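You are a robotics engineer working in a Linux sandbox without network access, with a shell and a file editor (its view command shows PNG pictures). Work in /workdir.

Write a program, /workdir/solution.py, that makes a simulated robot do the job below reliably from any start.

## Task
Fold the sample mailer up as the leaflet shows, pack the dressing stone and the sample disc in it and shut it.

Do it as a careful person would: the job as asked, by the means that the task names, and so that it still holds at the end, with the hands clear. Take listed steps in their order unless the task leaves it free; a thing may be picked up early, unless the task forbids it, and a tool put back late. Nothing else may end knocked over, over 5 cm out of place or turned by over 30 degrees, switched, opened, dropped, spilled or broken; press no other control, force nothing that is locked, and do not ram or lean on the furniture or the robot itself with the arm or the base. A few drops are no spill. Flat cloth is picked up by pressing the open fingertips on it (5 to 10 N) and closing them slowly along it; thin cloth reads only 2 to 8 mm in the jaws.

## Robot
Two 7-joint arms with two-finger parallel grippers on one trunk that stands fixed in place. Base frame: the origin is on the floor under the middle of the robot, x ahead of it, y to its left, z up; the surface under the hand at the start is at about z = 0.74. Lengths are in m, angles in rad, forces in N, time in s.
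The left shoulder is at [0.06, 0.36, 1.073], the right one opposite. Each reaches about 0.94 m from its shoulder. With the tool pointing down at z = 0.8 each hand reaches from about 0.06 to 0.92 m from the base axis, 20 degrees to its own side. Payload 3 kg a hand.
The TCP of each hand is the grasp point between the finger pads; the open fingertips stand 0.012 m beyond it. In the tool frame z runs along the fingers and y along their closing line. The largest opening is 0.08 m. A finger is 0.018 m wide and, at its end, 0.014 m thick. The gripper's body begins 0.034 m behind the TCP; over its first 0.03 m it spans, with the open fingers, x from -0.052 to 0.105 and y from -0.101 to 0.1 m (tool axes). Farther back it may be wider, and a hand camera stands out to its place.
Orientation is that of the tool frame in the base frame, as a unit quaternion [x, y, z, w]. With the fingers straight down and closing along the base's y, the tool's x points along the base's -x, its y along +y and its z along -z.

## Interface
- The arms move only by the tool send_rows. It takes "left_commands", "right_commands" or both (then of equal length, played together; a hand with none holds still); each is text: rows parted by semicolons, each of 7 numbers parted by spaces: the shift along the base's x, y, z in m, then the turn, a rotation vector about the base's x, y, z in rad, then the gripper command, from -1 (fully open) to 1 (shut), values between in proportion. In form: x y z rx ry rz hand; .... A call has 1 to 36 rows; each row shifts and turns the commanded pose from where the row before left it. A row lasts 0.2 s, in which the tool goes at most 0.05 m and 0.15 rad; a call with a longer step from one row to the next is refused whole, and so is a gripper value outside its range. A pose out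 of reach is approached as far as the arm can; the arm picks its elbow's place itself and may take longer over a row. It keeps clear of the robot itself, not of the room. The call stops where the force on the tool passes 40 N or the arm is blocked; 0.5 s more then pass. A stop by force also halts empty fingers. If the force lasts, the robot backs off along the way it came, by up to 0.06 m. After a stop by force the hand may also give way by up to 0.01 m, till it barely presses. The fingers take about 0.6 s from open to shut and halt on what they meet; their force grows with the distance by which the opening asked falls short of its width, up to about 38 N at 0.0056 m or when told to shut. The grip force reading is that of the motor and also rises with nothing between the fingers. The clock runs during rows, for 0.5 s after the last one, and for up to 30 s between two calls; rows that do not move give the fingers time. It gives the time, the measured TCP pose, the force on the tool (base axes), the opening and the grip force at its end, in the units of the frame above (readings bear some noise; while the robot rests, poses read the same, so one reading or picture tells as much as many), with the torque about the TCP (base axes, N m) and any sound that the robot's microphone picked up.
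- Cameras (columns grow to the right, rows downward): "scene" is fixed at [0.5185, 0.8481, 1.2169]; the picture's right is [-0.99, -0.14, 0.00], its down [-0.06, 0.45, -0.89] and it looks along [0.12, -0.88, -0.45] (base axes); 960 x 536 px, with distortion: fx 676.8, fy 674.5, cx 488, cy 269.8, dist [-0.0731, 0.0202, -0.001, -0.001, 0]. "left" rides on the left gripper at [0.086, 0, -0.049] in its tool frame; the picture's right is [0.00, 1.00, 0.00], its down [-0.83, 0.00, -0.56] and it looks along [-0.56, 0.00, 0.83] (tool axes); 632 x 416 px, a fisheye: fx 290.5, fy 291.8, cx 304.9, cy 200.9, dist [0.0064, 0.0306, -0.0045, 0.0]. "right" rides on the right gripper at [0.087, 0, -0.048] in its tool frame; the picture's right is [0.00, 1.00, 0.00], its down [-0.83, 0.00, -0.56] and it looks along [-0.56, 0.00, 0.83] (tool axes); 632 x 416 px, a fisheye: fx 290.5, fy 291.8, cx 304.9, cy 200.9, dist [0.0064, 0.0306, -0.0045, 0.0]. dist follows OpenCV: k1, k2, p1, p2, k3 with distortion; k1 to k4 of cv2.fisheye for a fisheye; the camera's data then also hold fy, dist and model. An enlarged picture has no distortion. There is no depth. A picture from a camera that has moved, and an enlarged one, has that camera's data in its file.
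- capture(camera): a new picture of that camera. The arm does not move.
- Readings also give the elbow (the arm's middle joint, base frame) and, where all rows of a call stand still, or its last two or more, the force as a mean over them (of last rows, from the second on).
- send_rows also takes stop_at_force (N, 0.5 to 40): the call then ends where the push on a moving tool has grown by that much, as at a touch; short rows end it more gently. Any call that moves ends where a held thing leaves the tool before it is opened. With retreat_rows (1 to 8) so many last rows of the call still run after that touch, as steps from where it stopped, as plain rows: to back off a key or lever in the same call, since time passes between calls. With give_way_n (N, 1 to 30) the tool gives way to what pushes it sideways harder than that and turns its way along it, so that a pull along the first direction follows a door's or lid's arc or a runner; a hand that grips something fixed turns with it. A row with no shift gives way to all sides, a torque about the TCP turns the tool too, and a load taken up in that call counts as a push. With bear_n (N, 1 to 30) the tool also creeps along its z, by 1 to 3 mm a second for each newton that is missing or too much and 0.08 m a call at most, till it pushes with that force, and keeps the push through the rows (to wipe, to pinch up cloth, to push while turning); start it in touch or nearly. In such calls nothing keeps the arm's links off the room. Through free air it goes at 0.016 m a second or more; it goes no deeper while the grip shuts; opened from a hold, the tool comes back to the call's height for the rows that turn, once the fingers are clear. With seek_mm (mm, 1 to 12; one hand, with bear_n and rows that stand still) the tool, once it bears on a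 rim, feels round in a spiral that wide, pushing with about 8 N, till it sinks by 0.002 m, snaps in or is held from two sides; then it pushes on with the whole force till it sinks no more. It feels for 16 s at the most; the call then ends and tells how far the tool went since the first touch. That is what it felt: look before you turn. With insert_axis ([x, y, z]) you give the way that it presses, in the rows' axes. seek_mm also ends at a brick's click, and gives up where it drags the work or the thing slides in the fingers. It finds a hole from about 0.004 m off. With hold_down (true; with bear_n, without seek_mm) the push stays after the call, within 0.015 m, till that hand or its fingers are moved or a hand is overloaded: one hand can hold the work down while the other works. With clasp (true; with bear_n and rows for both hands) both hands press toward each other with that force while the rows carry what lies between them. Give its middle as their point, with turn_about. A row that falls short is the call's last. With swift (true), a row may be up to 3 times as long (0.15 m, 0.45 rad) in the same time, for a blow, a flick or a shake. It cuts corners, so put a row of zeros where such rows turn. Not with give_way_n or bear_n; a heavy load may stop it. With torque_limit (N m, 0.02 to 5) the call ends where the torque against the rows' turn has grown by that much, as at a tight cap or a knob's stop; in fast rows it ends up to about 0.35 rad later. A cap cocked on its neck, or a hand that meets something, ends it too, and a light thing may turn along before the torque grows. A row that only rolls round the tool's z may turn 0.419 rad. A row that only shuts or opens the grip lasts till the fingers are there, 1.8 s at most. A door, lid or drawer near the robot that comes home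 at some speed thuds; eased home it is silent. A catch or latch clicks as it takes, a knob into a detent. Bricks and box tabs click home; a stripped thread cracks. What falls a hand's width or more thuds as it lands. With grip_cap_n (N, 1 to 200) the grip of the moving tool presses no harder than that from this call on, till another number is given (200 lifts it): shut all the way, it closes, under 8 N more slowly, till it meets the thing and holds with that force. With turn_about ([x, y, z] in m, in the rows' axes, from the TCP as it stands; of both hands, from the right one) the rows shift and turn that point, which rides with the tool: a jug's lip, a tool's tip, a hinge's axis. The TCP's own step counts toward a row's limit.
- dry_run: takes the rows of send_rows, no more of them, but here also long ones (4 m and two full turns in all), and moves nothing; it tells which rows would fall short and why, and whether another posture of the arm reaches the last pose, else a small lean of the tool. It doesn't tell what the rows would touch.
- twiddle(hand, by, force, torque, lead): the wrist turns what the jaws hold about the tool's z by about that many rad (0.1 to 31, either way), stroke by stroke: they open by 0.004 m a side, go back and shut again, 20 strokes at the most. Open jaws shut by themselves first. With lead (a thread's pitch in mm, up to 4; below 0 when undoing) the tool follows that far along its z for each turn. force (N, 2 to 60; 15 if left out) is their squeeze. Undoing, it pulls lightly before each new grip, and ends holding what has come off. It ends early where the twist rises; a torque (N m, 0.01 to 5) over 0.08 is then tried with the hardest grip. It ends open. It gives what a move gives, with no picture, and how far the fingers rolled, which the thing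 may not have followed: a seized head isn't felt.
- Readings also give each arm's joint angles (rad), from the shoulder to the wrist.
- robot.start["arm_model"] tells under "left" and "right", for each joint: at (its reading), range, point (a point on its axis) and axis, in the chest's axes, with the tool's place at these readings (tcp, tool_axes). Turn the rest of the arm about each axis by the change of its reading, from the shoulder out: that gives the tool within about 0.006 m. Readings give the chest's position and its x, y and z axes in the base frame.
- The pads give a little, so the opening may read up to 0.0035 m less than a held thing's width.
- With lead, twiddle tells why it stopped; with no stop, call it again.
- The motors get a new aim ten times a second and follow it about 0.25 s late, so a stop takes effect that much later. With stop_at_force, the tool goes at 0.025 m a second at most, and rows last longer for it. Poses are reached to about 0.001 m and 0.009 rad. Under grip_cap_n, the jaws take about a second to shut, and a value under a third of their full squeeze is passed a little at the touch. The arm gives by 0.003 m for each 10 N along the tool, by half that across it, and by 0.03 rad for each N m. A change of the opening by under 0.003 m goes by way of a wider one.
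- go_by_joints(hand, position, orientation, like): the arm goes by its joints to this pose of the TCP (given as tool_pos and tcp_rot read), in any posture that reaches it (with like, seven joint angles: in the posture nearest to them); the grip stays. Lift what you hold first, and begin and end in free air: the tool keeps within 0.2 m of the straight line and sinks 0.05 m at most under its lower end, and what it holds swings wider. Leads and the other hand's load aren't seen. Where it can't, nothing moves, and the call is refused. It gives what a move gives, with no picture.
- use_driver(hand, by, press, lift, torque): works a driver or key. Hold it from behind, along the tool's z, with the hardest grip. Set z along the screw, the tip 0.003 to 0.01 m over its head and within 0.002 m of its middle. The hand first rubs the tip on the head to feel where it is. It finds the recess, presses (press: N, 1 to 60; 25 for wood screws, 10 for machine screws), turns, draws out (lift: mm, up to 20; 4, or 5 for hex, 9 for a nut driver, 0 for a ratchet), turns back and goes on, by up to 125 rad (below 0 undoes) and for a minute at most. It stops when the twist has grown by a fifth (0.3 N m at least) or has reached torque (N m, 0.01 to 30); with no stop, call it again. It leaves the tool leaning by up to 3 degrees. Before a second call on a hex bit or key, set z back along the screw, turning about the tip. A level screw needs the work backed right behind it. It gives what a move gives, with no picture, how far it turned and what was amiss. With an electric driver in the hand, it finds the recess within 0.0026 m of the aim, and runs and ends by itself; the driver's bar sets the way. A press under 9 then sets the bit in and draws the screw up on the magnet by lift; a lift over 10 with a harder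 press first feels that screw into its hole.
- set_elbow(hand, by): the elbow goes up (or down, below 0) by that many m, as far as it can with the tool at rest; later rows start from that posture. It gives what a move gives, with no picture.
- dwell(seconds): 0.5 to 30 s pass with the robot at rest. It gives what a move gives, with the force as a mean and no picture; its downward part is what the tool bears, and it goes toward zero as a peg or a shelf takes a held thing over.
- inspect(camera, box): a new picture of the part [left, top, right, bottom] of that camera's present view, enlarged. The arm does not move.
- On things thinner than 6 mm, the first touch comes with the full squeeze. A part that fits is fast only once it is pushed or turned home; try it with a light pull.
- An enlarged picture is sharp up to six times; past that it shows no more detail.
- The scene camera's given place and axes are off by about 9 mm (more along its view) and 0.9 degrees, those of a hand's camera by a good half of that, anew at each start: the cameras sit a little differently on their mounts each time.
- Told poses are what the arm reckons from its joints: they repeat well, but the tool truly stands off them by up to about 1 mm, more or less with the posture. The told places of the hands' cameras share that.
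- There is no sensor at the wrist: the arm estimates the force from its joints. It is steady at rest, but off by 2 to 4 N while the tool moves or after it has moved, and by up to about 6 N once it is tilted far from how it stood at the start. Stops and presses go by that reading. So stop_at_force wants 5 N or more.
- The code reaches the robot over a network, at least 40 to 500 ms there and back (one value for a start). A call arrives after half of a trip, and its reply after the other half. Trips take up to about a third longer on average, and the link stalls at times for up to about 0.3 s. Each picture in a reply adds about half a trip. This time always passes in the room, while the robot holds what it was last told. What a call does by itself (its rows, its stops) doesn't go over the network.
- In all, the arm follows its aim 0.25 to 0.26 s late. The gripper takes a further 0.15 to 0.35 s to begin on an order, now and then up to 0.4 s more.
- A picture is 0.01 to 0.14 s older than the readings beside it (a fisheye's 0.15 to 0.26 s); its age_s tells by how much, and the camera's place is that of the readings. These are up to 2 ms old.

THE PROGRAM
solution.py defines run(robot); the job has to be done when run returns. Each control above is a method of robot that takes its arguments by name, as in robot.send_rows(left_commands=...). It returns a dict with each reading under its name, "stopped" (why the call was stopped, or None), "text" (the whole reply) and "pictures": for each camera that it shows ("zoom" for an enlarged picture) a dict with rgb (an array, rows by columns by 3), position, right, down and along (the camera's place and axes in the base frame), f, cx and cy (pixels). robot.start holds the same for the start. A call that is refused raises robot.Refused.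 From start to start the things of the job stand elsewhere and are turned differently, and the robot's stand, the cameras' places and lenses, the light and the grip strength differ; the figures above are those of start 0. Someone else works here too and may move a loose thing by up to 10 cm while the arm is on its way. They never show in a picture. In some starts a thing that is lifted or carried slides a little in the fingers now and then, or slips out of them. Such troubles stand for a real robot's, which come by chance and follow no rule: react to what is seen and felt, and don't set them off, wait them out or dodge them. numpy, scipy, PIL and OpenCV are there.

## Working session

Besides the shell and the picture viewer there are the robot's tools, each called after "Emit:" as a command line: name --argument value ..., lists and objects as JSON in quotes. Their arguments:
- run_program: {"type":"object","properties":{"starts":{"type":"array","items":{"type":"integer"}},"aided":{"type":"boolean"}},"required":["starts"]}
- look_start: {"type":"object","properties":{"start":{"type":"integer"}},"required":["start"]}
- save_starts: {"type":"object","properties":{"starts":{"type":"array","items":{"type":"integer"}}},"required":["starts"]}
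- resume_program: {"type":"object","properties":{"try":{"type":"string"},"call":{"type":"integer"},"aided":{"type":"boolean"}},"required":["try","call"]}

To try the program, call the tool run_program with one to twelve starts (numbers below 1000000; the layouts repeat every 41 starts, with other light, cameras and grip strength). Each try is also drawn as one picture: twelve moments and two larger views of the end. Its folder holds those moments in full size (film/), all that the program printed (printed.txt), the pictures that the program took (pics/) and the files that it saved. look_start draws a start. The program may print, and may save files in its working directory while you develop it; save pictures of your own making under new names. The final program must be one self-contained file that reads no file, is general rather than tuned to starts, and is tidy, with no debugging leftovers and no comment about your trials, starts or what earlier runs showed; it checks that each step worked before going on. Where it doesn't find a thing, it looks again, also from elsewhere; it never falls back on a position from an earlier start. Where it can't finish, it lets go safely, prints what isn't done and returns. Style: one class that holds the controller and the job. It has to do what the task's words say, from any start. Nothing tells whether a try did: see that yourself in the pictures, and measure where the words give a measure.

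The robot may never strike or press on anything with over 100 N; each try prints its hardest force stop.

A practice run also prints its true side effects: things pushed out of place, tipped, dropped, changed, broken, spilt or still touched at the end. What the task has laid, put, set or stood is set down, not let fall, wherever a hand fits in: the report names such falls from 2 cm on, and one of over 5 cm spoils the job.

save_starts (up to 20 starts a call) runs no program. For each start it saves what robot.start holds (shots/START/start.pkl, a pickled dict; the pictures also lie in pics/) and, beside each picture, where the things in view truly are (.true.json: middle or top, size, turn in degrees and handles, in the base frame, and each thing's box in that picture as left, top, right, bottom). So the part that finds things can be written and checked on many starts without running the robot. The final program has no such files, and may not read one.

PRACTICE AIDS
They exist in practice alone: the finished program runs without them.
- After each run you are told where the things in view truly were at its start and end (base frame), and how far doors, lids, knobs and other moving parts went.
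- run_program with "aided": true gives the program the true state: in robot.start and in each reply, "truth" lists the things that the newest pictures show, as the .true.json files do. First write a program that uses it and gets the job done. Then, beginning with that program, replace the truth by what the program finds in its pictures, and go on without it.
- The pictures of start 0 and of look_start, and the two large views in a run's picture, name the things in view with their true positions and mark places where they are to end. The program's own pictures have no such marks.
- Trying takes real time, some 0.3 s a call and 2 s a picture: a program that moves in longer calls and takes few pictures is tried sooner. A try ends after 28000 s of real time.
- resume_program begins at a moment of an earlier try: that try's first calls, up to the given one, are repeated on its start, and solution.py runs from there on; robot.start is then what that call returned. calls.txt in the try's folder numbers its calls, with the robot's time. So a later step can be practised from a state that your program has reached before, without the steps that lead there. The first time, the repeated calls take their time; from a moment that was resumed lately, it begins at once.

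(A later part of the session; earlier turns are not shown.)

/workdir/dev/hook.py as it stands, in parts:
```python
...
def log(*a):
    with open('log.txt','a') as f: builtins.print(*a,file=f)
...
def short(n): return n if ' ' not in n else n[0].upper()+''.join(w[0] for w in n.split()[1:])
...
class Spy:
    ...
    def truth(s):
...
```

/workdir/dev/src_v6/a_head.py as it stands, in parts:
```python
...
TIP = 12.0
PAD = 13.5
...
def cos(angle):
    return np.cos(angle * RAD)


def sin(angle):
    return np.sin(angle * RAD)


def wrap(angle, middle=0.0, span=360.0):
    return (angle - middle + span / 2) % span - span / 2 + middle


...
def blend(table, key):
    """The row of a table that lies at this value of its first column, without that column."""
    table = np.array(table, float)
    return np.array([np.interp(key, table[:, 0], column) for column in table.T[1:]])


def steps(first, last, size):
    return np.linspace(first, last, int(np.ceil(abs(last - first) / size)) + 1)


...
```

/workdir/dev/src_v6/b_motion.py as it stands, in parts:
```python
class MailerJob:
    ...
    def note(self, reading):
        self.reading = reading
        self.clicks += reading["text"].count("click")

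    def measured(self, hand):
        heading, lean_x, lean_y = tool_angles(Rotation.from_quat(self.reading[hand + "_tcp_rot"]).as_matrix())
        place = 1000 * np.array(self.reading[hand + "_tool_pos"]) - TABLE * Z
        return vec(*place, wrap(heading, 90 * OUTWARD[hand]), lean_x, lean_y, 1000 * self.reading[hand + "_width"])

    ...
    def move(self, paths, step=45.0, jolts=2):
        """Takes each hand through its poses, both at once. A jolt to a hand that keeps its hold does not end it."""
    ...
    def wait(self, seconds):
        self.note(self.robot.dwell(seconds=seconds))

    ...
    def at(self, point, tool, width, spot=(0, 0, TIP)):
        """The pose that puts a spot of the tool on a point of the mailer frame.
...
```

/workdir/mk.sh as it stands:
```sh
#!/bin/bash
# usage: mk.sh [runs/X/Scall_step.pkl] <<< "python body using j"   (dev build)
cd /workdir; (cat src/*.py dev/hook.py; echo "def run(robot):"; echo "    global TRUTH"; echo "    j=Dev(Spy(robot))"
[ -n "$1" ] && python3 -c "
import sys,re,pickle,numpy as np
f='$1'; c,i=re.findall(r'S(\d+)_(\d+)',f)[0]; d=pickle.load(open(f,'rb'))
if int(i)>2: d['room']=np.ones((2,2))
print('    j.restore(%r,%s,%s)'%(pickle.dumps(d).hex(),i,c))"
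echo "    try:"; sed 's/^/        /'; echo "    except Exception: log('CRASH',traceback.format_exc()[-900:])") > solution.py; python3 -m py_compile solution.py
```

```bash
cd /workdir && cat runs/067_start187/printed.txt | cut -c1-260; grep -n -i "stop" runs/067_start187/calls.txt | cut -c1-200 | head; sed -n 215,250p runs/067_start187/calls.txt | cut -c1-170; cat dev/hook.py | head -90
```

```text
Setback: stopped in row 7 (right hand): the force on the tool passed its limit at 41 N (the readings are from after the stop); the commanded pose is now the measured one
Setback: stopped in row 4 (right hand): the force on the tool passed its limit at 40 N (the readings are from after the stop); the commanded pose is now the measured one
Setback: stopped in row 18 (right hand): the held thing left the tool; the commanded pose is now the measured one
Setback: stopped in row 7 (left hand): the force on the tool passed its limit at 40 N (the readings are from after the stop); the commanded pose is now the measured one
Setback: stopped in row 6 (right hand): the force on the tool passed its limit at 54 N (the readings are from after the stop); the commanded pose is now the measured one
Not done: roll the right side over; lay the lid back; pack the stone; pack the disc; fold the left wing in; fold the right wing in; raise the lid; shut the lid
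215 469.8 s send_rows
216 471.7 s send_rows
217 472.6 s send_rows
218 473.8 s send_rows
219 474.9 s send_rows
220 475.9 s send_rows
221 481.9 s send_rows
222 483.1 s send_rows
223 485.4 s send_rows
224 486.1 s send_rows
225 487.9 s send_rows
226 490.3 s send_rows
227 492.0 s send_rows
228 497.0 s send_rows
229 500.3 s send_rows
230 501.5 s send_rows
231 503.3 s send_rows
232 504.6 s send_rows
233 505.9 s send_rows
234 507.7 s send_rows
235 509.1 s send_rows
236 510.9 s send_rows
237 514.2 s send_rows
238 515.2 s dwell
239 515.3 s capture
240 515.4 s capture
241 518.9 s send_rows
242 520.6 s send_rows
243 521.8 s send_rows
244 523.5 s send_rows
245 524.5 s send_rows
246 528.0 s send_rows
247 529.8 s send_rows
248 535.0 s send_rows
249 537.4 s send_rows
250 538.5 s send_rows
import pickle,builtins,sys,time,traceback
np.set_printoptions(precision=1,suppress=True,linewidth=200)
def log(*a):
    with open('log.txt','a') as f: builtins.print(*a,file=f)
def print(*a): log('PRINT',*[str(x)[:200] for x in a])
NAMES={'front wall':'front','back wall':'back','lid':'lid','tuck flap':'tuck'}
for w_ in HANDS:
    for a_,b_ in(('front ear',)*2,('back ear',)*2,('outer wall','outer'),('wall top','top'),('inner wall','inner'),('lid wing','wing')): NAMES[w_+' '+a_]=w_+' '+b_
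def short(n): return n if ' ' not in n else n[0].upper()+''.join(w[0] for w in n.split()[1:])
TRUTH=False
class Spy:
    def __init__(s,r): s.r=r; s.start=r.start; s.Refused=r.Refused; s.T={}; s.q={}; s.n=0; s.fresh={}; s.job=None; s.told={}; s.take(r.start)
    def take(s,r):
        if r.get('truth'):
            s.fresh={t['name'].replace('sample mailer ','').replace('sample ','').replace('dressing ',''):t for t in r['truth']}; s.T.update(s.fresh)
            for n,t in s.fresh.items():
                if n in NAMES: s.q[NAMES[n]]=t['now']
    def truth(s):
        if 'mailer' not in s.T: return None
        q=dict(s.q,floor=s.T['mailer']['tilt'] if s.T['mailer']['tilt']>4 else 0); T=fold(q); a=[];b=[]
        known=lambda p: p=='floor' or p in q and known(PANELS[p][0])
        for n,t in s.fresh.items():
            if n in NAMES and known(PANELS[NAMES[n]][0]): R,d=T[NAMES[n]]; a.append(R@PANELS[NAMES[n]][1]+d); b.append(t['pivot'])
        if len(a)<3: return None
        a=np.array(a)[:,:2]@(1,1j); b=1000*np.array(b)[:,:2]@(1,1j)
        for _ in range(6):
            r=((b-b.mean())*np.conj(a-a.mean())).sum(); r/=abs(r); o=b.mean()-r*a.mean(); e=abs(b-o-r*a)
            if e.max()<2 or len(a)<4: break
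            a,b=a[e<e.max()],b[e<e.max()]
        return dict(q,x=o.real,y=o.imag,yaw=np.angle(r)/RAD)
    def diff(s,m):
        t=s.truth()
        return f" d={(turn(Z,-m['yaw'])@(t['x']-m['x'],t['y']-m['y'],0))[:2]} {wrap(t['yaw']-m['yaw']):.1f}" if t else ''
    def __getattr__(s,name):
        def call(**kw):
            try: r=getattr(s.r,name)(**kw)
            except s.Refused as e: log('REFUSED',name,str(e)[:300]); raise
            if name=='go_by_joints': log('JOINTS',kw['hand'],r['t'],r[kw['hand']+'_joint angles'],r['stopped'],1000*(vec(*r[kw['hand']+'_tool_pos'])-kw['position']))
            s.n+=1; s.take(r); return r
        return call
def where():
    f=sys._getframe(2); o=[]
    while f and f.f_code.co_name not in('attempt','run'):
        if f.f_code.co_name[0]!='<' and f.f_code.co_name!='move' and f.f_code.co_name not in o[-1:]: o.append(f.f_code.co_name)
        f=f.f_back
    return '.'.join(o[::-1])
class Dev(MailerJob):
    views=(); k=0
    def send(s,paths):
        try: return MailerJob.send(s,paths)
        finally:
            R=s.robot; w=where(); o=f"#{R.n} {w} t={s.reading['t']:.0f}"
            for n,a in R.q.items():
                if abs(a-R.told.get(n,0))>1.5: o+=f" {short(n)}={a:.0f}"; R.told[n]=a
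            if not w.endswith('fly'):
                o+=R.diff(s.mailer)+(f" tilt{R.T['mailer']['tilt']}" if R.T.get('mailer',{}).get('tilt') else '')
                for h in HANDS:
                    F=turn(Z,-s.mailer['yaw'])@s.reading[h+'_ft_force']
                    if np.linalg.norm(F)>6.5: o+=f" |{h[0]} e={turn(Z,-s.mailer['yaw'])@s.give(h)} F={np.round(F).astype(int)}"
                    if abs(s.measured(h)[6]-s.aim[h][6])>1: o+=f" {h[0]}w={s.measured(h)[6]:.1f}"
            for h in HANDS:
                if s.reading[h+'_elbow'][2]<0.95: o+=f" LOWELBOW {h} {s.reading[h+'_elbow']}"
                e=np.abs(s.measured(h)-s.aim[h])[:6].max()
                if e>4 and h not in s.holds and np.linalg.norm(s.reading[h+'_ft_force'])<7: o+=f" OFF {h} {s.aim[h]} {(s.measured(h)-s.aim[h])[:6]} {s.reading[h+'_joint angles']}"
            ex=[l[:200] for l in s.reading['text'].split('\n') if not l.startswith(('left_','right_','chest','t:','left joints','right joints','stops so'))]
            log(o,*(['TEXT',ex] if ex else []))
            with open('joints.txt','a') as f:
                for h in paths: builtins.print(f"#{R.n} {w} {h[0]}",np.round(s.aim[h]).astype(int),np.round(s.reading[h+'_joint angles'],1),file=f)
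    def pictures(s,hands):
        v=MailerJob.pictures(s,hands); s.views=[*s.views,*v]; return v
    def dump(s,tag,**d):
        s.k+=1
        V=[{**{k:x for k,x in v.items() if k not in('card','tint','rgb','light')},'png':cv2.imencode('.png',v['rgb'])[1]} for v in s.views]; s.views=()
        pickle.dump(dict(d,views=V,truth=s.robot.truth(),T=dict(s.robot.T),tag=tag),open(f'L{s.k:02d}_{tag}.pkl','wb'))
    def report(s,tag):
        t=s.robot.truth(); m=s.mailer
        log(f"LOOK{s.k} {tag} #{s.robot.n} {vec(m['x'],m['y'],m['yaw'])}"+s.robot.diff(m),*[f"{short(n)}={m[n]:.0f}"+(f"/{t[n]:.0f}" if t and n in t else '') for n in PANELS if abs(m[n]-s.before[n])>3 or t and abs(m[n]-t.get(n,m[n]))>(3 if 'ear' not in n else 8)])
        if TRUTH and t: s.mailer={**m,**t}
    def survey(s):
        s.before=dict(s.mailer)
        try: return MailerJob.survey(s)
        finally: s.dump('survey'); s.report('survey'); log(s.mounts,s.bench,s.items,{n:(s.robot.T[n]['centre'],s.robot.T[n]['yaw']) for n in ITEM_HAND if n in s.robot.T})
    def look(s,*choices):
        if s.views: s.dump('other',before=dict(s.mailer))
        s.before=dict(s.mailer)
        try: MailerJob.look(s,*choices)
        except Setback as e:
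            if not TRUTH or 'not found' not in str(e): raise
            log('LOOKFAIL')
        finally:
```

```bash
cd /workdir && sed -n 90,130p dev/hook.py; sed -n 186,215p runs/067_start187/calls.txt | tr '\n' ';'; ./mk.sh <<'E'
j.robot.n=227
j.note(j.robot.capture(camera="scene"))
t=j.robot.truth(); log('truth',{short(k):round(v,1) for k,v in t.items()})
j.mailer.update(t); j.side=1
log('meas',j.measured('left'),j.measured('right'), j.reading['left_ft_force'], j.reading['right_ft_force'])
width=58
def tip(out, z, lean=0.0, depth=0.0):
    return j.at((93.3 + out, -28, z), (270, lean, 0), width, (0, width / 2 + PAD, TIP - depth))
log('tip123',tip(123,3))
E
```

```text
        finally:
            fit=misfit(s.views[-2:],s.mailer) if s.views else -1
            s.dump(s.tag,before=s.before,choices=choices,after=dict(s.mailer)); s.report(s.tag+' %.3f'%fit)
    def spot(s,name,views,around=None,reach=80,base=0.):
        ok=MailerJob.spot(s,name,views,around,reach,base); t=s.robot.T.get(name)
        log('SPOT',name,ok,s.items.get(name),t and (t['centre'],t['yaw']))
        if len(views)==1: s.dump('spot',name=name,around=around,base=base)
        return ok
    first=0; last=99
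    def plan(s):
        for i,p in enumerate(MailerJob.plan(s)):
            def act(p=p,i=i):
                s.tag='%02d'%i+''.join(w for w in p[0].split() if w!='the')[:14]; log('STEP',s.tag,'#%d'%s.robot.n)
                pickle.dump({k:v for k,v in s.__dict__.items() if k not in('robot','reading','views','first','last')}|{'q':s.robot.q},open(f'S{s.robot.n+s.base}_{i}.pkl','wb'))
                s.tries=getattr(s,'tries',[])+[i]
                if s.tries.count(i)>s.limit: raise SystemError('dev limit')
                return p[1]()
            if s.first<=i<=s.last: yield (p[0],act,*p[2:])
    base=0; limit=9
    def restore(s,hexed,first,base):
        d=pickle.loads(bytes.fromhex(hexed)); s.robot.q={**d.pop('q'),**s.robot.q}; d.pop('tries',0); s.__dict__.update(d); s.first=first; s.base=base; s.k=0
186 417.1 s capture;187 418.1 s send_rows;188 419.1 s send_rows;189 424.5 s send_rows;190 425.6 s send_rows;191 428.0 s send_rows;192 428.7 s send_rows;193 430.5 s send_rows;194 432.8 s send_rows;195 434.6 s send_rows;196 439.6 s send_rows;197 442.9 s send_rows;198 444.1 s send_rows;199 446.4 s send_rows;200 447.8 s send_rows;201 449.3 s send_rows;202 451.0 s send_rows;203 452.5 s send_rows;204 453.5 s send_rows;205 454.6 s send_rows;206 455.8 s send_rows;207 459.2 s send_rows;208 460.2 s dwell;209 460.3 s capture;210 462.3 s send_rows;211 463.4 s dwell;212 463.4 s capture;213 466.5 s send_rows;214 468.2 s send_rows;215 469.8 s send_rows;
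```

Emit:
resume_program --try "067_start187" --call 227 --aided true

```text
start 187: the program ran to its end; ended at 492 s after 1 calls; force stops 0; side effects: sample box front is still touched; sample box right inner is still touched; picture: runs/069_start187/film.png
truly, at the start (base frame, m): sample mailer middle [0.503, -0.196, 0.741], turned 6.0 degrees; dressing stone middle [0.552, -0.452, 0.748], turned 147.0 degrees; sample mailer inside top [0.503, -0.192, 0.743], turned 6.0 degrees; sample disc middle [0.61, 0.074, 0.748], turned -94.0 degrees; sample mailer right lid wing middle [0.589, -0.018, 0.741], turned to 0.0 degrees (shut 90.0, open 0.0); sample mailer tuck flap middle [0.476, 0.049, 0.741], turned to -0.0 degrees (shut 90.0, open 0.0); sample mailer lid middle [0.485, -0.029, 0.741], turned to -0.0 degrees (shut 90.0, open 0.0); sample mailer left front ear middle [0.399, -0.291, 0.741], turned to -0.0 degrees (shut 90.0, open 0.0); sample mailer right back ear middle [0.607, -0.101, 0.741], turned to 0.0 degrees (shut 90.0, open 0.0); sample mailer front wall middle [0.512, -0.279, 0.741], turned to 0.0 degrees (shut 90.0, open 0.0); sample mailer back wall middle [0.494, -0.112, 0.741], turned to -0.0 degrees (shut 90.0, open 0.0); sample mailer left outer wall middle [0.38, -0.209, 0.741], turned to -0.0 degrees (shut 90.0, open 0.0); sample mailer left wall top middle [0.346, -0.213, 0.741], turned to -0.0 degrees (shut 90.0, open 0.0); sample mailer left inner wall middle [0.313, -0.217, 0.741], turned to -0.0 degrees (shut 90.0, open 0.0); sample mailer left lid wing middle [0.381, -0.04, 0.741], turned to 0.0 degrees (shut 90.0, open 0.0); sample mailer right outer wall middle [0.626, -0.182, 0.741], turned to -0.0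 degrees (shut 90.0, open 0.0)
truly, at the end (base frame, m): sample mailer middle [0.449, 0.004, 0.742], turned -91.0 degrees; dressing stone middle [0.552, -0.452, 0.748], turned 147.0 degrees; sample mailer inside top [0.453, 0.004, 0.743], turned -91.0 degrees; sample disc middle [0.609, 0.461, 0.748], turned -94.0 degrees; sample mailer left front ear middle [0.419, 0.094, 0.771], turned to 89.5 degrees (shut 90.0, open 0.0); sample mailer front wall middle [0.395, 0.004, 0.772], turned to 90.3 degrees (shut 90.0, open 0.0); sample mailer left wall top middle [0.449, 0.094, 0.803], turned to 80.7 degrees (shut 90.0, open 0.0); sample mailer left inner wall middle [0.449, 0.09, 0.774], turned to 98.6 degrees (shut 90.0, open 0.0); sample mailer left outer wall middle [0.449, 0.097, 0.772], turned to 89.6 degrees (shut 90.0, open 0.0); sample mailer right inner wall middle [0.447, -0.187, 0.746], turned to 2.5 degrees (shut 90.0, open 0.0); sample mailer left back ear middle [0.481, 0.094, 0.772], turned to 89.5 degrees (shut 90.0, open 0.0); sample mailer right wall top middle [0.447, -0.154, 0.743], turned to 2.5 degrees (shut 90.0, open 0.0); sample mailer back wall middle [0.504, 0.003, 0.773], turned to 86.3 degrees (shut 90.0, open 0.0); sample mailer left lid wing middle [0.509, 0.108, 0.856], turned to 1.3 degrees (shut 90.0, open 0.0); sample mailer lid middle [0.509, 0.003, 0.855], turned to 0.7 degrees (shut 90.0, open 0.0); sample mailer right outer wall middle [0.447, -0.12, 0.742], turned to 0.9 degrees (shut 90.0, open 0.0)
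truly, parts that move: sample mailer right lid wing turns from 90 (shut) to 0 (open) degrees: 0 at the start, 0 to 0.1 on the way, 0.1 at the end; sample mailer tuck flap turns from 90 (shut) to 0 (open) degrees: -0 at the start, -0 to 0.7 on the way, 0.6 at the end; sample mailer lid turns from 90 (shut) to 0 (open) degrees: -0 at the start, -0.1 to 1.4 on the way, 0.7 at the end; sample mailer left front ear turns from 90 (shut) to 0 (open) degrees: -0 at the start, -24.4 to 162.1 on the way, 89.5 at the end; sample mailer right back ear turns from 90 (shut) to 0 (open) degrees: 0 at the start, -35 to 159.8 on the way, 93.1 at the end; sample mailer front wall turns from 90 (shut) to 0 (open) degrees: 0 at the start, -2.9 to 146.9 on the way, 90.3 at the end; sample mailer back wall turns from 90 (shut) to 0 (open) degrees: -0 at the start, -0 to 149.8 on the way, 86.3 at the end; sample mailer left outer wall turns from 90 (shut) to 0 (open) degrees: -0 at the start, -0.6 to 90.5 on the way, 89.6 at the end
```

```bash
cd /workdir && cat runs/069_start187/log.txt | cut -c1-400; grep -h "raise_side t=.*[LR]o=[789]" runs/06[348]_*/log.txt | sed -E 's/ d=.*//' | cut -c1-100 | tr '\n' ';'
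```

```text
truth {'Lfe': 89.5, 'front': 90.3, 'Lt': 80.7, 'Li': 98.6, 'Lo': 89.6, 'Ri': 2.5, 'Lbe': 89.5, 'Rt': 2.5, 'back': 86.3, 'Lw': 1.3, 'lid': 0.7, 'Ro': 0.9, 'floor': 0, 'x': np.float64(448.4), 'y': np.float64(3.8), 'yaw': np.float64(-90.4)}
CRASH Traceback (most recent call last):
  File "solution.py", line 1454, in run
    log('meas',j.measured('left'),j.measured('right'), j.reading['left_ft_force'], j.reading['right_ft_force'])
               ~~~~~~~~~~^^^^^^^^
  File "solution.py", line 429, in measured
    heading, lean_x, lean_y = tool_angles(Rotation.from_quat(self.reading[hand + "_tcp_rot"]).as_matrix())
                                                             ~~~~~~~~~~~~^^^^^^^^^^^^^^^^^^^
KeyError: 'left_tcp_rot'

#204 act.roll_side.raise_side t=448 Lt=5 Li=5 Lo=89;#239 act.roll_side.raise_side t=511 Ro=88;#202 act.roll_side.raise_side t=458 Lo=87;#239 act.roll_side.raise_side t=524 Rt=10 Ro=85;#203 act.roll_side.raise_side t=448 Lt=5 Lo=88;#238 act.roll_side.raise_side t=510 Ri=5 Rt=5 Ro=88;#201 act.roll_side.raise_side t=458 Lo=88 Lt=5 Li=5;#275 act.roll_side.raise_side t=589 Rt=5 Ro=87;#207 act.roll_side.raise_side t=498 Lt=7 Lo=88;#255 act.roll_side.raise_side t=587 Ri=5 Ro=86;#205 act.roll_side.raise_side t=465 Lo=88;#239 act.roll_side.raise_side t=527 Ri=5 Ro=87;#205 act.roll_side.raise_side t=480 Li=5 Lt=5 Lo=87;#240 act.roll_side.raise_side t=546 Ro=88;#224 act.roll_side.raise_side t=501 Li=5 Lt=5 Lo=88;#284 act.roll_side.raise_side t=608 Ri=23 Ro=81;#205 act.roll_side.raise_side t=450 Lt=5 Lo=88 Li=5;#243 act.roll_side.raise_side t=516 Ro=88 Rt=5 Ri=5;#227 act.roll_side.raise_side t=485 Lo=89;#259 act.roll_side.raise_side t=543 Ro=88;#202 act.roll_side.raise_side t=472 Lo=87;#234 act.roll_side.raise_side t=533 Ro=88;#208 act.roll_side.raise_side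 t=480 Li=5 Lt=5 Lo=87;#246 act.roll_side.raise_side t=552 Ri=5 Rt=5 Ro=87;#208 act.roll_side.raise_side t=536 Lo=88 Lt=5 Li=5;#246 act.roll_side.raise_side t=615 Ri=5 Rt=5 Ro=87;#207 act.roll_side.raise_side t=491 Lo=87 Li=5 Lt=5;#242 act.roll_side.raise_side t=558 Rt=5 Ro=89;#208 act.roll_side.raise_side t=457 Lo=88 Lt=5;#243 act.roll_side.raise_side t=519 Ro=88;#210 act.roll_side.raise_side t=480 Lo=87 Lt=5;#254 act.roll_side.raise_side t=558 Ro=89;#208 act.roll_side.raise_side t=514 Lo=87;#240 act.roll_side.raise_side t=580 Ro=88;#195 act.roll_side.raise_side t=451 Lo=88;#230 act.roll_side.raise_side t=516 Ri=5 Rt=5 Ro=88;#197 act.roll_side.raise_side t=484 Li=5 Lt=5 Lo=88;#236 act.roll_side.raise_side t=562 Ro=87 Rt=6;#206 act.roll_side.raise_side t=464 Lt=5 Lo=87;#240 act.roll_side.raise_side t=525 Ro=88;#198 act.roll_side.raise_side t=446 Lo=85 Lt=12 Li=5;
```

Emit:
resume_program --try "067_start187" --call 228 --aided true

```text
start 187: the program ran to its end; ended at 497 s after 1 calls; force stops 0; side effects: sample box front is still touched; sample box right inner is still touched; picture: runs/070_start187/film.png
truly, at the start (base frame, m): sample mailer middle [0.503, -0.196, 0.741], turned 6.0 degrees; dressing stone middle [0.552, -0.452, 0.748], turned 147.0 degrees; sample mailer inside top [0.503, -0.192, 0.743], turned 6.0 degrees; sample disc middle [0.61, 0.074, 0.748], turned -94.0 degrees; sample mailer right lid wing middle [0.589, -0.018, 0.741], turned to 0.0 degrees (shut 90.0, open 0.0); sample mailer tuck flap middle [0.476, 0.049, 0.741], turned to -0.0 degrees (shut 90.0, open 0.0); sample mailer lid middle [0.485, -0.029, 0.741], turned to -0.0 degrees (shut 90.0, open 0.0); sample mailer left front ear middle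 [0.399, -0.291, 0.741], turned to -0.0 degrees (shut 90.0, open 0.0); sample mailer right back ear middle [0.607, -0.101, 0.741], turned to 0.0 degrees (shut 90.0, open 0.0); sample mailer front wall middle [0.512, -0.279, 0.741], turned to 0.0 degrees (shut 90.0, open 0.0); sample mailer back wall middle [0.494, -0.112, 0.741], turned to -0.0 degrees (shut 90.0, open 0.0); sample mailer left outer wall middle [0.38, -0.209, 0.741], turned to -0.0 degrees (shut 90.0, open 0.0); sample mailer left wall top middle [0.346, -0.213, 0.741], turned to -0.0 degrees (shut 90.0, open 0.0); sample mailer left inner wall middle [0.313, -0.217, 0.741], turned to -0.0 degrees (shut 90.0, open 0.0); sample mailer left lid wing middle [0.381, -0.04, 0.741], turned to 0.0 degrees (shut 90.0, open 0.0); sample mailer right outer wall middle [0.626, -0.182, 0.741], turned to -0.0 degrees (shut 90.0, open 0.0)
truly, at the end (base frame, m): sample mailer middle [0.449, 0.003, 0.742], turned -90.0 degrees; dressing stone middle [0.552, -0.452, 0.748], turned 147.0 degrees; sample mailer inside top [0.453, 0.003, 0.743], turned -90.0 degrees; sample mailer right inner wall middle [0.448, -0.108, 0.818], turned to 15.0 degrees (shut 90.0, open 0.0); sample mailer right wall top middle [0.448, -0.128, 0.791], turned to 64.3 degrees (shut 90.0, open 0.0); sample mailer front wall middle [0.395, 0.004, 0.772], turned to 90.1 degrees (shut 90.0, open 0.0); sample mailer left wall top middle [0.45, 0.094, 0.803], turned to 80.7 degrees (shut 90.0, open 0.0); sample mailer left inner wall middle [0.45, 0.09, 0.774], turned to 98.6 degrees (shut 90.0, open 0.0); sample mailer left outer wall middle [0.45, 0.097, 0.772], turned to 89.6 degrees (shut 90.0, open 0.0); sample mailer right outer wall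 middle [0.448, -0.11, 0.765], turned to 49.4 degrees (shut 90.0, open 0.0); sample mailer right front ear middle [0.418, -0.085, 0.771], turned to 93.0 degrees (shut 90.0, open 0.0); sample mailer left back ear middle [0.482, 0.093, 0.772], turned to 89.5 degrees (shut 90.0, open 0.0); sample mailer right lid wing middle [0.508, -0.101, 0.855], turned to 0.1 degrees (shut 90.0, open 0.0); sample mailer back wall middle [0.505, 0.003, 0.772], turned to 86.3 degrees (shut 90.0, open 0.0); sample mailer left lid wing middle [0.51, 0.107, 0.855], turned to 1.3 degrees (shut 90.0, open 0.0); sample mailer lid middle [0.509, 0.003, 0.855], turned to 0.7 degrees (shut 90.0, open 0.0)
truly, parts that move: sample mailer right lid wing turns from 90 (shut) to 0 (open) degrees: 0 at the start, 0 to 0.1 on the way, 0.1 at the end; sample mailer tuck flap turns from 90 (shut) to 0 (open) degrees: -0 at the start, -0 to 0.5 on the way, 0.5 at the end; sample mailer lid turns from 90 (shut) to 0 (open) degrees: -0 at the start, -0 to 0.7 on the way, 0.7 at the end; sample mailer left front ear turns from 90 (shut) to 0 (open) degrees: -0 at the start, -0 to -0 on the way, -0 at the end; sample mailer right back ear turns from 90 (shut) to 0 (open) degrees: 0 at the start, 0 to 93.1 on the way, 93.1 at the end; sample mailer front wall turns from 90 (shut) to 0 (open) degrees: 0 at the start, 0 to 90.3 on the way, 90.1 at the end; sample mailer back wall turns from 90 (shut) to 0 (open) degrees: -0 at the start, -0 to 86.3 on the way, 86.3 at the end; sample mailer left outer wall turns from 90 (shut) to 0 (open) degrees: -0 at the start, -0 to 89.6 on the way, 89.6 at the end
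```

```bash
cd /workdir && cat > dev/t_raise.py <<'E'
j.robot.n=227
j.wait(0.5)
t=j.robot.truth(); j.mailer.update(t); j.side=1
log('meas',j.measured('left'),j.measured('right'), j.reading['left_ft_force'], j.reading['right_ft_force'])
width=58
def tip(out, z, lean=0.0, depth=0.0):
    return j.at((93.3 + out, -28, z), (270, lean, 0), width, (0, width / 2 + PAD, TIP - depth))
log('tip123',tip(123,3))
edge=1
j.mailer['yaw']+=wrap(j.measured('right')[3]-tip(123,3)[3])
d=j.measured('right')-tip(123+edge+1.5,3); j.mailer['x']+=d[0]; j.mailer['y']+=d[1]; log('d',d)
j.aim['right']=tip(123+edge,3); j.aim['right'][3]=wrap(j.aim['right'][3],-90); j.aim['left'][6]=0
E
cat dev/t_raise.py - <<'E' | ./mk.sh
for angle in (*steps(7, 30, 3), *steps(35, 68, 6), *steps(72, 89, 4)):
    radius, lean = blend([(6, 123.7 + edge, 0), (14, 124 + edge, 5), (30, 125 + edge, 20), (68, 125 + edge, 20), (89, 109, 20)], angle)
    log('a',round(angle)); j.move({'right':tip(radius * cos(angle), 2 + radius * sin(angle), lean, 12)})
E
```

```text
(no output)
```

Emit:
resume_program --try "067_start187" --call 227 --aided true

```text
start 187: the program ran to its end; ended at 510 s after 23 calls; force stops 0; side effects: sample box front is still touched; sample box right inner is still touched; picture: runs/071_start187/film.png
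truly, at the start (base frame, m): sample mailer middle [0.503, -0.196, 0.741], turned 6.0 degrees; dressing stone middle [0.552, -0.452, 0.748], turned 147.0 degrees; sample mailer inside top [0.503, -0.192, 0.743], turned 6.0 degrees; sample disc middle [0.61, 0.074, 0.748], turned -94.0 degrees; sample mailer right lid wing middle [0.589, -0.018, 0.741], turned to 0.0 degrees (shut 90.0, open 0.0); sample mailer tuck flap middle [0.476, 0.049, 0.741], turned to -0.0 degrees (shut 90.0, open 0.0); sample mailer lid middle [0.485, -0.029, 0.741], turned to -0.0 degrees (shut 90.0, open 0.0); sample mailer left front ear middle [0.399, -0.291, 0.741], turned to -0.0 degrees (shut 90.0, open 0.0); sample mailer right back ear middle [0.607, -0.101, 0.741], turned to 0.0 degrees (shut 90.0, open 0.0); sample mailer front wall middle [0.512, -0.279, 0.741], turned to 0.0 degrees (shut 90.0, open 0.0); sample mailer back wall middle [0.494, -0.112, 0.741], turned to -0.0 degrees (shut 90.0, open 0.0); sample mailer left outer wall middle [0.38, -0.209, 0.741], turned to -0.0 degrees (shut 90.0, open 0.0); sample mailer left wall top middle [0.346, -0.213, 0.741], turned to -0.0 degrees (shut 90.0, open 0.0); sample mailer left inner wall middle [0.313, -0.217, 0.741], turned to -0.0 degrees (shut 90.0, open 0.0); sample mailer left lid wing middle [0.381, -0.04, 0.741], turned to 0.0 degrees (shut 90.0, open 0.0); sample mailer right outer wall middle [0.626, -0.182, 0.741], turned to -0.0 degrees (shut 90.0, open 0.0)
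truly, at the end (base frame, m): sample mailer middle [0.449, 0.003, 0.742], turned -91.0 degrees; dressing stone middle [0.552, -0.452, 0.748], turned 147.0 degrees; sample mailer inside top [0.453, 0.003, 0.743], turned -91.0 degrees; sample mailer right inner wall middle [0.448, -0.104, 0.821], turned to 15.4 degrees (shut 90.0, open 0.0); sample mailer right wall top middle [0.448, -0.124, 0.795], turned to 58.6 degrees (shut 90.0, open 0.0); sample mailer front wall middle [0.395, 0.003, 0.772], turned to 90.0 degrees (shut 90.0, open 0.0); sample mailer left wall top middle [0.45, 0.093, 0.803], turned to 80.7 degrees (shut 90.0, open 0.0); sample mailer left inner wall middle [0.45, 0.089, 0.774], turned to 98.5 degrees (shut 90.0, open 0.0); sample mailer left outer wall middle [0.45, 0.096, 0.772], turned to 89.6 degrees (shut 90.0, open 0.0); sample mailer right outer wall middle [0.448, -0.108, 0.767], turned to 55.0 degrees (shut 90.0, open 0.0); sample mailer right front ear middle [0.418, -0.086, 0.771], turned to 93.0 degrees (shut 90.0, open 0.0); sample mailer left back ear middle [0.482, 0.093, 0.772], turned to 89.5 degrees (shut 90.0, open 0.0); sample mailer right lid wing middle [0.508, -0.102, 0.855], turned to 0.1 degrees (shut 90.0, open 0.0); sample mailer back wall middle [0.505, 0.002, 0.772], turned to 86.3 degrees (shut 90.0, open 0.0); sample mailer left lid wing middle [0.51, 0.107, 0.855], turned to 1.3 degrees (shut 90.0, open 0.0); sample mailer lid middle [0.509, 0.002, 0.855], turned to 0.7 degrees (shut 90.0, open 0.0)
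truly, parts that move: sample mailer right lid wing turns from 90 (shut) to 0 (open) degrees: 0 at the start, 0 to 0.1 on the way, 0.1 at the end; sample mailer tuck flap turns from 90 (shut) to 0 (open) degrees: -0 at the start, -0 to 0.5 on the way, 0.5 at the end; sample mailer lid turns from 90 (shut) to 0 (open) degrees: -0 at the start, -0 to 0.7 on the way, 0.7 at the end; sample mailer left front ear turns from 90 (shut) to 0 (open) degrees: -0 at the start, -0 to -0 on the way, -0 at the end; sample mailer right back ear turns from 90 (shut) to 0 (open) degrees: 0 at the start, 0 to 93.1 on the way, 93.1 at the end; sample mailer front wall turns from 90 (shut) to 0 (open) degrees: 0 at the start, 0 to 90.3 on the way, 90 at the end; sample mailer back wall turns from 90 (shut) to 0 (open) degrees: -0 at the start, -0 to 86.3 on the way, 86.3 at the end; sample mailer left outer wall turns from 90 (shut) to 0 (open) degrees: -0 at the start, -0 to 89.6 on the way, 89.6 at the end
```

```bash
cd /workdir && cat runs/071_start187/log.txt | cut -c1-200 | sed -E 's/ +/ /g' | awk '/^a /{printf "%s ",$0; next}{print}'
```

```text
meas [394.8 60.9 52.7 89.3 0.2 42.5 2.8] [ 416.4 -260.9 15.6 -180.5 0.1 -0.1 56.7] [-0.2, 8.5, 19.3] [-1.9, -6.2, 1.3]
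tip123 [ 418.4 -254.8 15. 179.6 0. 0. 58. ]
d [ -1.9 -3.6 0.6 -360. 0.1 -0.1 -1.3]
a 7 #229 t=494 front=90 Lt=81 Lo=90 Ri=2 Rt=3 back=86 Rfe=93 Rbe=93 d=[-3.6 1.8] 0.0 |l e=[0.1 0. 0. ] F=[-9 0 20] lw=2.8 |r e=[ 1.3 -0.3 -0.3] F=[ 7 -2 1] rw=56.7
a 10 #230 t=495 Ri=4 Rt=5 Ro=2 d=[-3.6 2. ] -0.0 |l e=[ 0.1 0.2 -0.1] F=[-9 0 19] lw=2.8 |r e=[ 1.9 -0.1 0.3] F=[ 7 -2 1] rw=56.7
a 13 #231 t=495 Ri=8 Rt=8 d=[-3.6 2.1] -0.1 |l e=[ 0.1 0.2 -0.1] F=[-9 -1 20] lw=2.8
a 16 #232 t=496 Ri=11 Rt=11 d=[-3.6 2.1] -0.1 |l e=[ 0.1 0.2 -0.1] F=[-9 0 20] lw=2.8
a 18 #233 t=497 Ri=13 Rt=13 d=[-3.6 2.2] -0.1 |l e=[ 0.1 0.3 -0.1] F=[-8 0 20] lw=2.8
a 21 #234 t=498 Ro=5 d=[-3.4 2.2] -0.1 |l e=[ 0.2 0.3 -0.1] F=[-9 0 20] lw=2.8
a 24 #235 t=498 Ri=15 Rt=16 Ro=7 d=[-3.4 2.2] -0.1 |l e=[ 0.2 0.3 -0.1] F=[-7 -1 19] lw=2.8
a 27 #236 t=499 Rt=19 d=[-3.4 2.1] -0.1 |l e=[ 0.2 0.2 -0.1] F=[-9 -2 20] lw=2.8
a 30 #237 t=500 Rt=20 Ro=10 d=[-3.3 2.1] -0.1 |l e=[ 0.3 0.2 -0.1] F=[-8 -1 19] lw=2.8
a 35 #238 t=501 Rt=22 Ro=14 d=[-3.4 2.3] -0.2 |l e=[ 0.4 0.3 -0.1] F=[-7 0 19] lw=2.8
a 40 #239 t=502 Rt=24 Ro=18 d=[-3.3 2. ] -0.1 |l e=[ 0.4 0.2 -0.1] F=[-7 -1 19] lw=2.8
a 46 #240 t=502 Ro=24 d=[-3.3 2. ] -0.1 |l e=[ 0.5 0.3 -0.1] F=[-7 0 20] lw=2.8
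a 52 #241 t=503 Rt=26 Ro=29 d=[-3.4 2. ] -0.1 |l e=[0.7 0.3 0. ] F=[-7 -1 20] lw=2.8
a 57 #242 t=504 Ro=35 d=[-3.4 2.3] -0.2 |l e=[0.7 0.3 0. ] F=[-7 -1 19] lw=2.8
a 62 #243 t=504 Rt=28 Ro=41 d=[-3.3 2.3] -0.2 |l e=[0.8 0.4 0. ] F=[-8 0 20] lw=2.8
a 68 #244 t=505 Ro=47 d=[-3.2 2.3] -0.2 |l e=[0.8 0.3 0. ] F=[-7 -1 20] lw=2.8
a 72 #245 t=506 Rt=33 Ro=48 d=[-3.2 2.3] -0.2 |l e=[0.9 0.3 0. ] F=[-7 0 21] lw=2.8
a 75 #246 t=507 Ri=16 Rt=38 d=[-3. 2.3] -0.2 |l e=[1. 0.4 0. ] F=[-7 0 21] lw=2.8
a 79 #247 t=508 Rt=43 Ro=51 d=[-2.9 2.4] -0.3 |l e=[1. 0.4 0. ] F=[-7 0 20] lw=2.8
a 82 #248 t=508 Rt=49 d=[-2.7 2.3] -0.2 |l e=[ 1.1 0.2 -0.1] F=[-7 -1 20] lw=2.8
a 86 #249 t=509 Rt=54 Ro=53 d=[-2.7 2.3] -0.2 |l e=[ 1.1 0.3 -0.1] F=[-7 0 20] lw=2.8
a 89 #250 t=510 Rt=58 Ro=55 d=[-2.5 2.4] -0.1 |l e=[ 1.2 0.3 -0.1] F=[-8 -1 23] lw=2.8
```

```bash
cd /workdir && cat dev/t_raise.py - <<'E' | ./mk.sh
for angle in (*steps(7, 30, 3), *steps(35, 68, 6), *steps(72, 89, 4)):
    radius, lean = blend([(6, 123.7 + edge, 0), (14, 125.2 + edge, 5), (30, 128.5 + edge, 20), (48, 128.5 + edge, 20), (68, 125 + edge, 20), (89, 109, 20)], angle)
    log('a',round(angle)); j.move({'right':tip(radius * cos(angle), 2 + radius * sin(angle), lean, 12)})
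E
```

```text
(no output)
```

Emit:
resume_program --try "067_start187" --call 227 --aided true

```text
start 187: the program ran to its end; ended at 510 s after 23 calls; force stops 0; side effects: sample box front is still touched; sample box right inner is still touched; picture: runs/072_start187/film.png
truly, at the start (base frame, m): sample mailer middle [0.503, -0.196, 0.741], turned 6.0 degrees; dressing stone middle [0.552, -0.452, 0.748], turned 147.0 degrees; sample mailer inside top [0.503, -0.192, 0.743], turned 6.0 degrees; sample disc middle [0.61, 0.074, 0.748], turned -94.0 degrees; sample mailer right lid wing middle [0.589, -0.018, 0.741], turned to 0.0 degrees (shut 90.0, open 0.0); sample mailer tuck flap middle [0.476, 0.049, 0.741], turned to -0.0 degrees (shut 90.0, open 0.0); sample mailer lid middle [0.485, -0.029, 0.741], turned to -0.0 degrees (shut 90.0, open 0.0); sample mailer left front ear middle [0.399, -0.291, 0.741], turned to -0.0 degrees (shut 90.0, open 0.0); sample mailer right back ear middle [0.607, -0.101, 0.741], turned to 0.0 degrees (shut 90.0, open 0.0); sample mailer front wall middle [0.512, -0.279, 0.741], turned to 0.0 degrees (shut 90.0, open 0.0); sample mailer back wall middle [0.494, -0.112, 0.741], turned to -0.0 degrees (shut 90.0, open 0.0); sample mailer left outer wall middle [0.38, -0.209, 0.741], turned to -0.0 degrees (shut 90.0, open 0.0); sample mailer left wall top middle [0.346, -0.213, 0.741], turned to -0.0 degrees (shut 90.0, open 0.0); sample mailer left inner wall middle [0.313, -0.217, 0.741], turned to -0.0 degrees (shut 90.0, open 0.0); sample mailer left lid wing middle [0.381, -0.04, 0.741], turned to 0.0 degrees (shut 90.0, open 0.0); sample mailer right outer wall middle [0.626, -0.182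, 0.741], turned to -0.0 degrees (shut 90.0, open 0.0)
truly, at the end (base frame, m): sample mailer middle [0.449, 0.003, 0.742], turned -91.0 degrees; dressing stone middle [0.552, -0.452, 0.748], turned 147.0 degrees; sample mailer inside top [0.453, 0.003, 0.743], turned -91.0 degrees; sample mailer right inner wall middle [0.448, -0.089, 0.839], turned to 4.2 degrees (shut 90.0, open 0.0); sample mailer right wall top middle [0.448, -0.093, 0.806], turned to 5.7 degrees (shut 90.0, open 0.0); sample mailer front wall middle [0.395, 0.003, 0.772], turned to 90.1 degrees (shut 90.0, open 0.0); sample mailer left wall top middle [0.45, 0.093, 0.803], turned to 80.7 degrees (shut 90.0, open 0.0); sample mailer left inner wall middle [0.45, 0.089, 0.774], turned to 98.5 degrees (shut 90.0, open 0.0); sample mailer left outer wall middle [0.45, 0.096, 0.772], turned to 89.6 degrees (shut 90.0, open 0.0); sample mailer right front ear middle [0.418, -0.086, 0.771], turned to 93.0 degrees (shut 90.0, open 0.0); sample mailer right outer wall middle [0.448, -0.092, 0.772], turned to 87.6 degrees (shut 90.0, open 0.0); sample mailer left back ear middle [0.482, 0.092, 0.772], turned to 89.5 degrees (shut 90.0, open 0.0); sample mailer right lid wing middle [0.508, -0.102, 0.855], turned to 0.1 degrees (shut 90.0, open 0.0); sample mailer back wall middle [0.505, 0.002, 0.772], turned to 86.3 degrees (shut 90.0, open 0.0); sample mailer left lid wing middle [0.51, 0.106, 0.855], turned to 1.3 degrees (shut 90.0, open 0.0); sample mailer lid middle [0.509, 0.002, 0.855], turned to 0.7 degrees (shut 90.0, open 0.0)
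truly, parts that move: sample mailer right lid wing turns from 90 (shut) to 0 (open) degrees: 0 at the start, 0 to 0.1 on the way, 0.1 at the end; sample mailer tuck flap turns from 90 (shut) to 0 (open) degrees: -0 at the start, -0 to 0.5 on the way, 0.5 at the end; sample mailer lid turns from 90 (shut) to 0 (open) degrees: -0 at the start, -0 to 0.7 on the way, 0.7 at the end; sample mailer left front ear turns from 90 (shut) to 0 (open) degrees: -0 at the start, -0 to -0 on the way, -0 at the end; sample mailer right back ear turns from 90 (shut) to 0 (open) degrees: 0 at the start, 0 to 93.1 on the way, 93.1 at the end; sample mailer front wall turns from 90 (shut) to 0 (open) degrees: 0 at the start, 0 to 90.3 on the way, 90.1 at the end; sample mailer back wall turns from 90 (shut) to 0 (open) degrees: -0 at the start, -0 to 86.3 on the way, 86.3 at the end; sample mailer left outer wall turns from 90 (shut) to 0 (open) degrees: -0 at the start, -0 to 89.6 on the way, 89.6 at the end
```

```bash
cd /workdir && cat runs/072_start187/log.txt | cut -c1-200 | sed -E 's/ +/ /g; s/\|l e.*lw=2.8//' | awk '/^a /{printf "%s ",$0; next}{print}'; grep -h "raise_side.bear_down" runs/06[348]_*/log.txt | sed -E 's/ +/ /g; s/act.roll_side.raise_side.bear_down t=[0-9]*//; s/ [rl]w=.*//' | cut -c1-120
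```

```text
meas [394.8 60.9 52.7 89.3 0.2 42.5 2.8] [ 416.4 -260.9 15.6 -180.5 0.1 -0.1 56.7] [-0.2, 8.5, 19.3] [-1.9, -6.2, 1.3]
tip123 [ 418.4 -254.8 15. 179.6 0. 0. 58. ]
d [ -1.9 -3.6 0.6 -360. 0.1 -0.1 -1.3]
a 7 #229 t=494 front=90 Lt=81 Lo=90 Ri=2 Rt=2 back=86 Ro=2 Rfe=93 Rbe=93 d=[-3.6 1.8] 0.0  |r e=[ 1.4 -0.2 -0.4] F=[ 6 -2 1] rw=56.7
a 10 #230 t=495 Ri=4 Rt=5 d=[-3.6 2. ] -0.0  |r e=[1.5 0. 0.6] F=[ 6 -2 1]
a 13 #231 t=495 Ri=7 Rt=7 Ro=3 d=[-3.6 2. ] -0.0 
a 16 #232 t=496 Ri=8 Rt=9 d=[-3.6 2.2] -0.1 
a 18 #233 t=497 Ro=6 d=[-3.4 2.1] -0.1 
a 21 #234 t=498 Ri=11 Rt=11 Ro=8 d=[-3.4 2.1] -0.1 
a 24 #235 t=498 Ro=10 d=[-3.3 2.1] -0.1 
a 27 #236 t=499 Ro=13 d=[-3.4 2.1] -0.1 
a 30 #237 t=500 Ro=15 d=[-3.3 1.9] -0.0 
a 35 #238 t=501 Ri=13 Rt=14 Ro=20 d=[-3.3 2.1] -0.1 
a 40 #239 t=501 Ro=24 d=[-3.3 2.2] -0.1 
a 46 #240 t=502 Ro=32 d=[-3.3 2.2] -0.1 
a 52 #241 t=503 Ro=38 d=[-3.2 2. ] -0.1 
a 57 #242 t=504 Ri=10 Rt=11 Ro=46 d=[-3. 2.2] -0.2 
a 62 #243 t=505 Ri=7 Rt=9 Ro=54 d=[-2.9 2.2] -0.2 
a 68 #244 t=505 Ro=61 d=[-2.8 2.1] -0.2 
a 72 #245 t=506 Ro=66 d=[-2.8 2.3] -0.3 
a 75 #246 t=507 Ri=5 Rt=7 Ro=71 d=[-2.7 2.1] -0.2 
a 79 #247 t=508 Ro=75 d=[-2.6 2.3] -0.2 
a 82 #248 t=508 Ro=79 d=[-2.4 2.3] -0.2 
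a 86 #249 t=509 Ro=83 d=[-2.3 2.4] -0.1 
a 89 #250 t=510 Ro=88 d=[-2.4 2.4] -0.1 
#203  d=[ 1.4 -0.2] 0.1 |r e=[2.5 1. 8. ] F=[ 6 -6 21]
#238  d=[-2.3 -0.4] -0.3 |l e=[-2.7 0.7 7.7] F=[-6 -5 22]
#201  d=[ 3.7 -1.1] 0.1
#238  Ri=8 d=[-4.4 1. ] 0.0 tilt1 |l e=[-5.6 0.9 6.9] F=[-13 -2 21]
#202  d=[ 2.4 -0.5] -0.0 |r e=[2.8 0.9 8.1] F=[ 9 -4 20]
#237  d=[-2.4 1.4] -0.0 |l e=[-0.8 1.9 7.9] F=[-5 -4 19]
#200  d=[ 1.5 -1.5] 0.2
#274  d=[-2.1 0.4] -0.3 |l e=[-1.4 0.8 7.4] F=[-6 0 19]
#206  d=[2. 0.4] -0.0 |l e=[-2.5 0.1 -0.2] F=[-7 1 1] |r e=[2.6 1.2 7.4] F=[11 -4 19]
#254  d=[-6.9 -0.3] 0.3 tilt1 |l e=[-3.8 -0.2 7.6] F=[-10 -5 23]
#204  d=[ 3.6 -0.9] 0.0 |l e=[-1.8 0.7 -0.1] F=[-7 3 1]
#238  d=[-5.6 1.2] -0.2 |l e=[-5.5 1.4 6.7] F=[-14 -1 20]
#204  d=[ 2.9 -2. ] -0.1
#239  d=[-2.1 -0.1] -0.1 |l e=[-3.4 0.5 7.7] F=[-7 -3 17]
#223  d=[ 1.9 -1.4] -0.1 |r e=[0. 1. 7.8] F=[ 7 -3 20]
#283  d=[-8.6 1.9] -0.2 |l e=[-8.9 1.9 5.5] F=[-20 -4 13]
#204  d=[ 2.9 -0.2] 0.3
#242  d=[-1.7 0.9] 0.1 |l e=[-1.2 1.2 8. ] F=[-5 -4 20]
#226  d=[2. 0.2] 0.2
#258  d=[-2.6 -1.1] -0.4 |l e=[-2.4 0.9 7.9] F=[-6 -3 20]
#201  d=[ 4.3 -0. ] -0.0 |r e=[3.5 1.7 7.8] F=[10 -5 24]
#233  d=[-1.3 0.6] 0.1 |l e=[-1.8 0.7 8. ] F=[-5 -5 26]
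#207  d=[ 2.1 -1.9] -0.1 |r e=[2.9 0.9 7.9] F=[ 8 -5 22]
#245  d=[-2.8 0.7] -0.1 |l e=[-1.7 0.8 7.7] F=[-6 -4 19]
#207  d=[ 1.7 -1.9] -0.1 |r e=[2.6 1. 7.7] F=[ 9 -1 19]
#245  d=[-3.6 0.9] 0.2 tilt1 |l e=[-1.8 0.9 7.8] F=[-5 -3 18]
#206  d=[ 3.4 -0.8] 0.2 |r e=[2.5 0.3 7.9] F=[ 8 -7 22]
#241  d=[-1.4 0.6] -0.2 |l e=[-2.1 1. 7.9] F=[-5 -3 19]
#207  d=[ 2.7 -1.2] -0.1 |r e=[2.9 0.9 7.7] F=[ 6 -3 18]
#242  d=[-2.6 0.9] -0.1 |l e=[-1.4 1.1 7.8] F=[-5 -1 16]
#209  d=[ 2.5 -0.2] -0.0 |r e=[2.2 0.7 7.7] F=[ 6 -3 22]
#253  d=[-2.7 0.6] -0.1 |l e=[-2.4 0.3 7.7] F=[-8 -4 17]
#207  d=[3.2 1.6] -0.4 |r e=[3.1 1.3 7.7] F=[ 5 -2 23]
#239  d=[-2.8 1.5] -0.2 |l e=[-3.5 1.7 7. ] F=[-6 -2 19]
#194  d=[ 2.3 -1.4] -0.4 |r e=[3. 0.7 8. ] F=[ 7 -1 23]
#229  d=[-0.8 1.1] 0.0 |l e=[-2. 1.7 8. ] F=[-8 -3 23]
#196  d=[ 1.4 -0.1] -0.1 |r e=[2.5 0.6 8. ] F=[ 6 -2 18]
#235  d=[-4.1 0.3] -0.5 |l e=[-2.2 0.9 8. ] F=[-5 -3 22]
#205  d=[3.1 0.2] -0.4 |r e=[1.6 0.7 7.8] F=[ 6 -3 19]
#239  d=[-3.2 0.3] -0.0 |l e=[-1.7 0.8 7.6] F=[-3 -2 20]
#197  d=[ 2.9 -0.6] 0.1 |l e=[-1.5 0.7 0.1] F=[-6 3 0] |r e=[2.9 1. 8. ] F=[ 8 -4 24]
```

```bash
cd /workdir && grep -n -B6 -A8 "leant" runs/068_start140/log.txt | sed -E 's/ +/ /g' | cut -c1-260; grep -h "drag.pinch_front" runs/06[348]_*/log.txt | grep -E "tuck=|lid=" | cut -c1-140
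```

```text
88-#108 act.raise_back.release t=255 d=[0.5 0.6] -0.1
89-#109 check.look.view_from.fly t=259
90-LOOK9 05raisebackwall 0.008 #112 [494.3 9.5 3.1] d=[-1.2 -0.3] -0.1 tuck=-4/1
91-STEP 06turnmailertofa #112
92-#113 act.drag.rest.fly t=263
93-#114 act.drag.pinch_front.fly t=266
94:#115 act.drag.pinch_front t=268 d=[-0.9 -0.4] -0.2 TEXT ['the left wrist leant on something, up to 5 N']
95:#116 act.drag.pinch_front.pinch.grip t=270 front=90 d=[-0.5 -0.3] -0.1 lw=2.9 TEXT ['the left wrist leant on something, up to 10 N']
96-#117 act.drag t=274 back=87 d=[-39.6 -5.1] -93.1 lw=2.9
97-#118 act.drag.release t=275 d=[-0.9 0.3] 0.1 lw=2.9
98-#119 act.drag.release.let_go.grip t=277 front=87 d=[-1. 0.] 0.1
99-#120 act.drag.release.let_go t=278 d=[-0.9 0.1] 0.1
100-#121 check.look.view_from.fly t=280
101-LOOK10 06turnmailertofa 0.006 #124 [454.9 0.8 -90. ] d=[-0.2 0.2] 0.0 front=91/87 back=85/86 tuck=-5/1
102-STEP 07foldrightearsi #124
103-#125 act.fold_ears.hold_for.pinch_front.fly t=286
```

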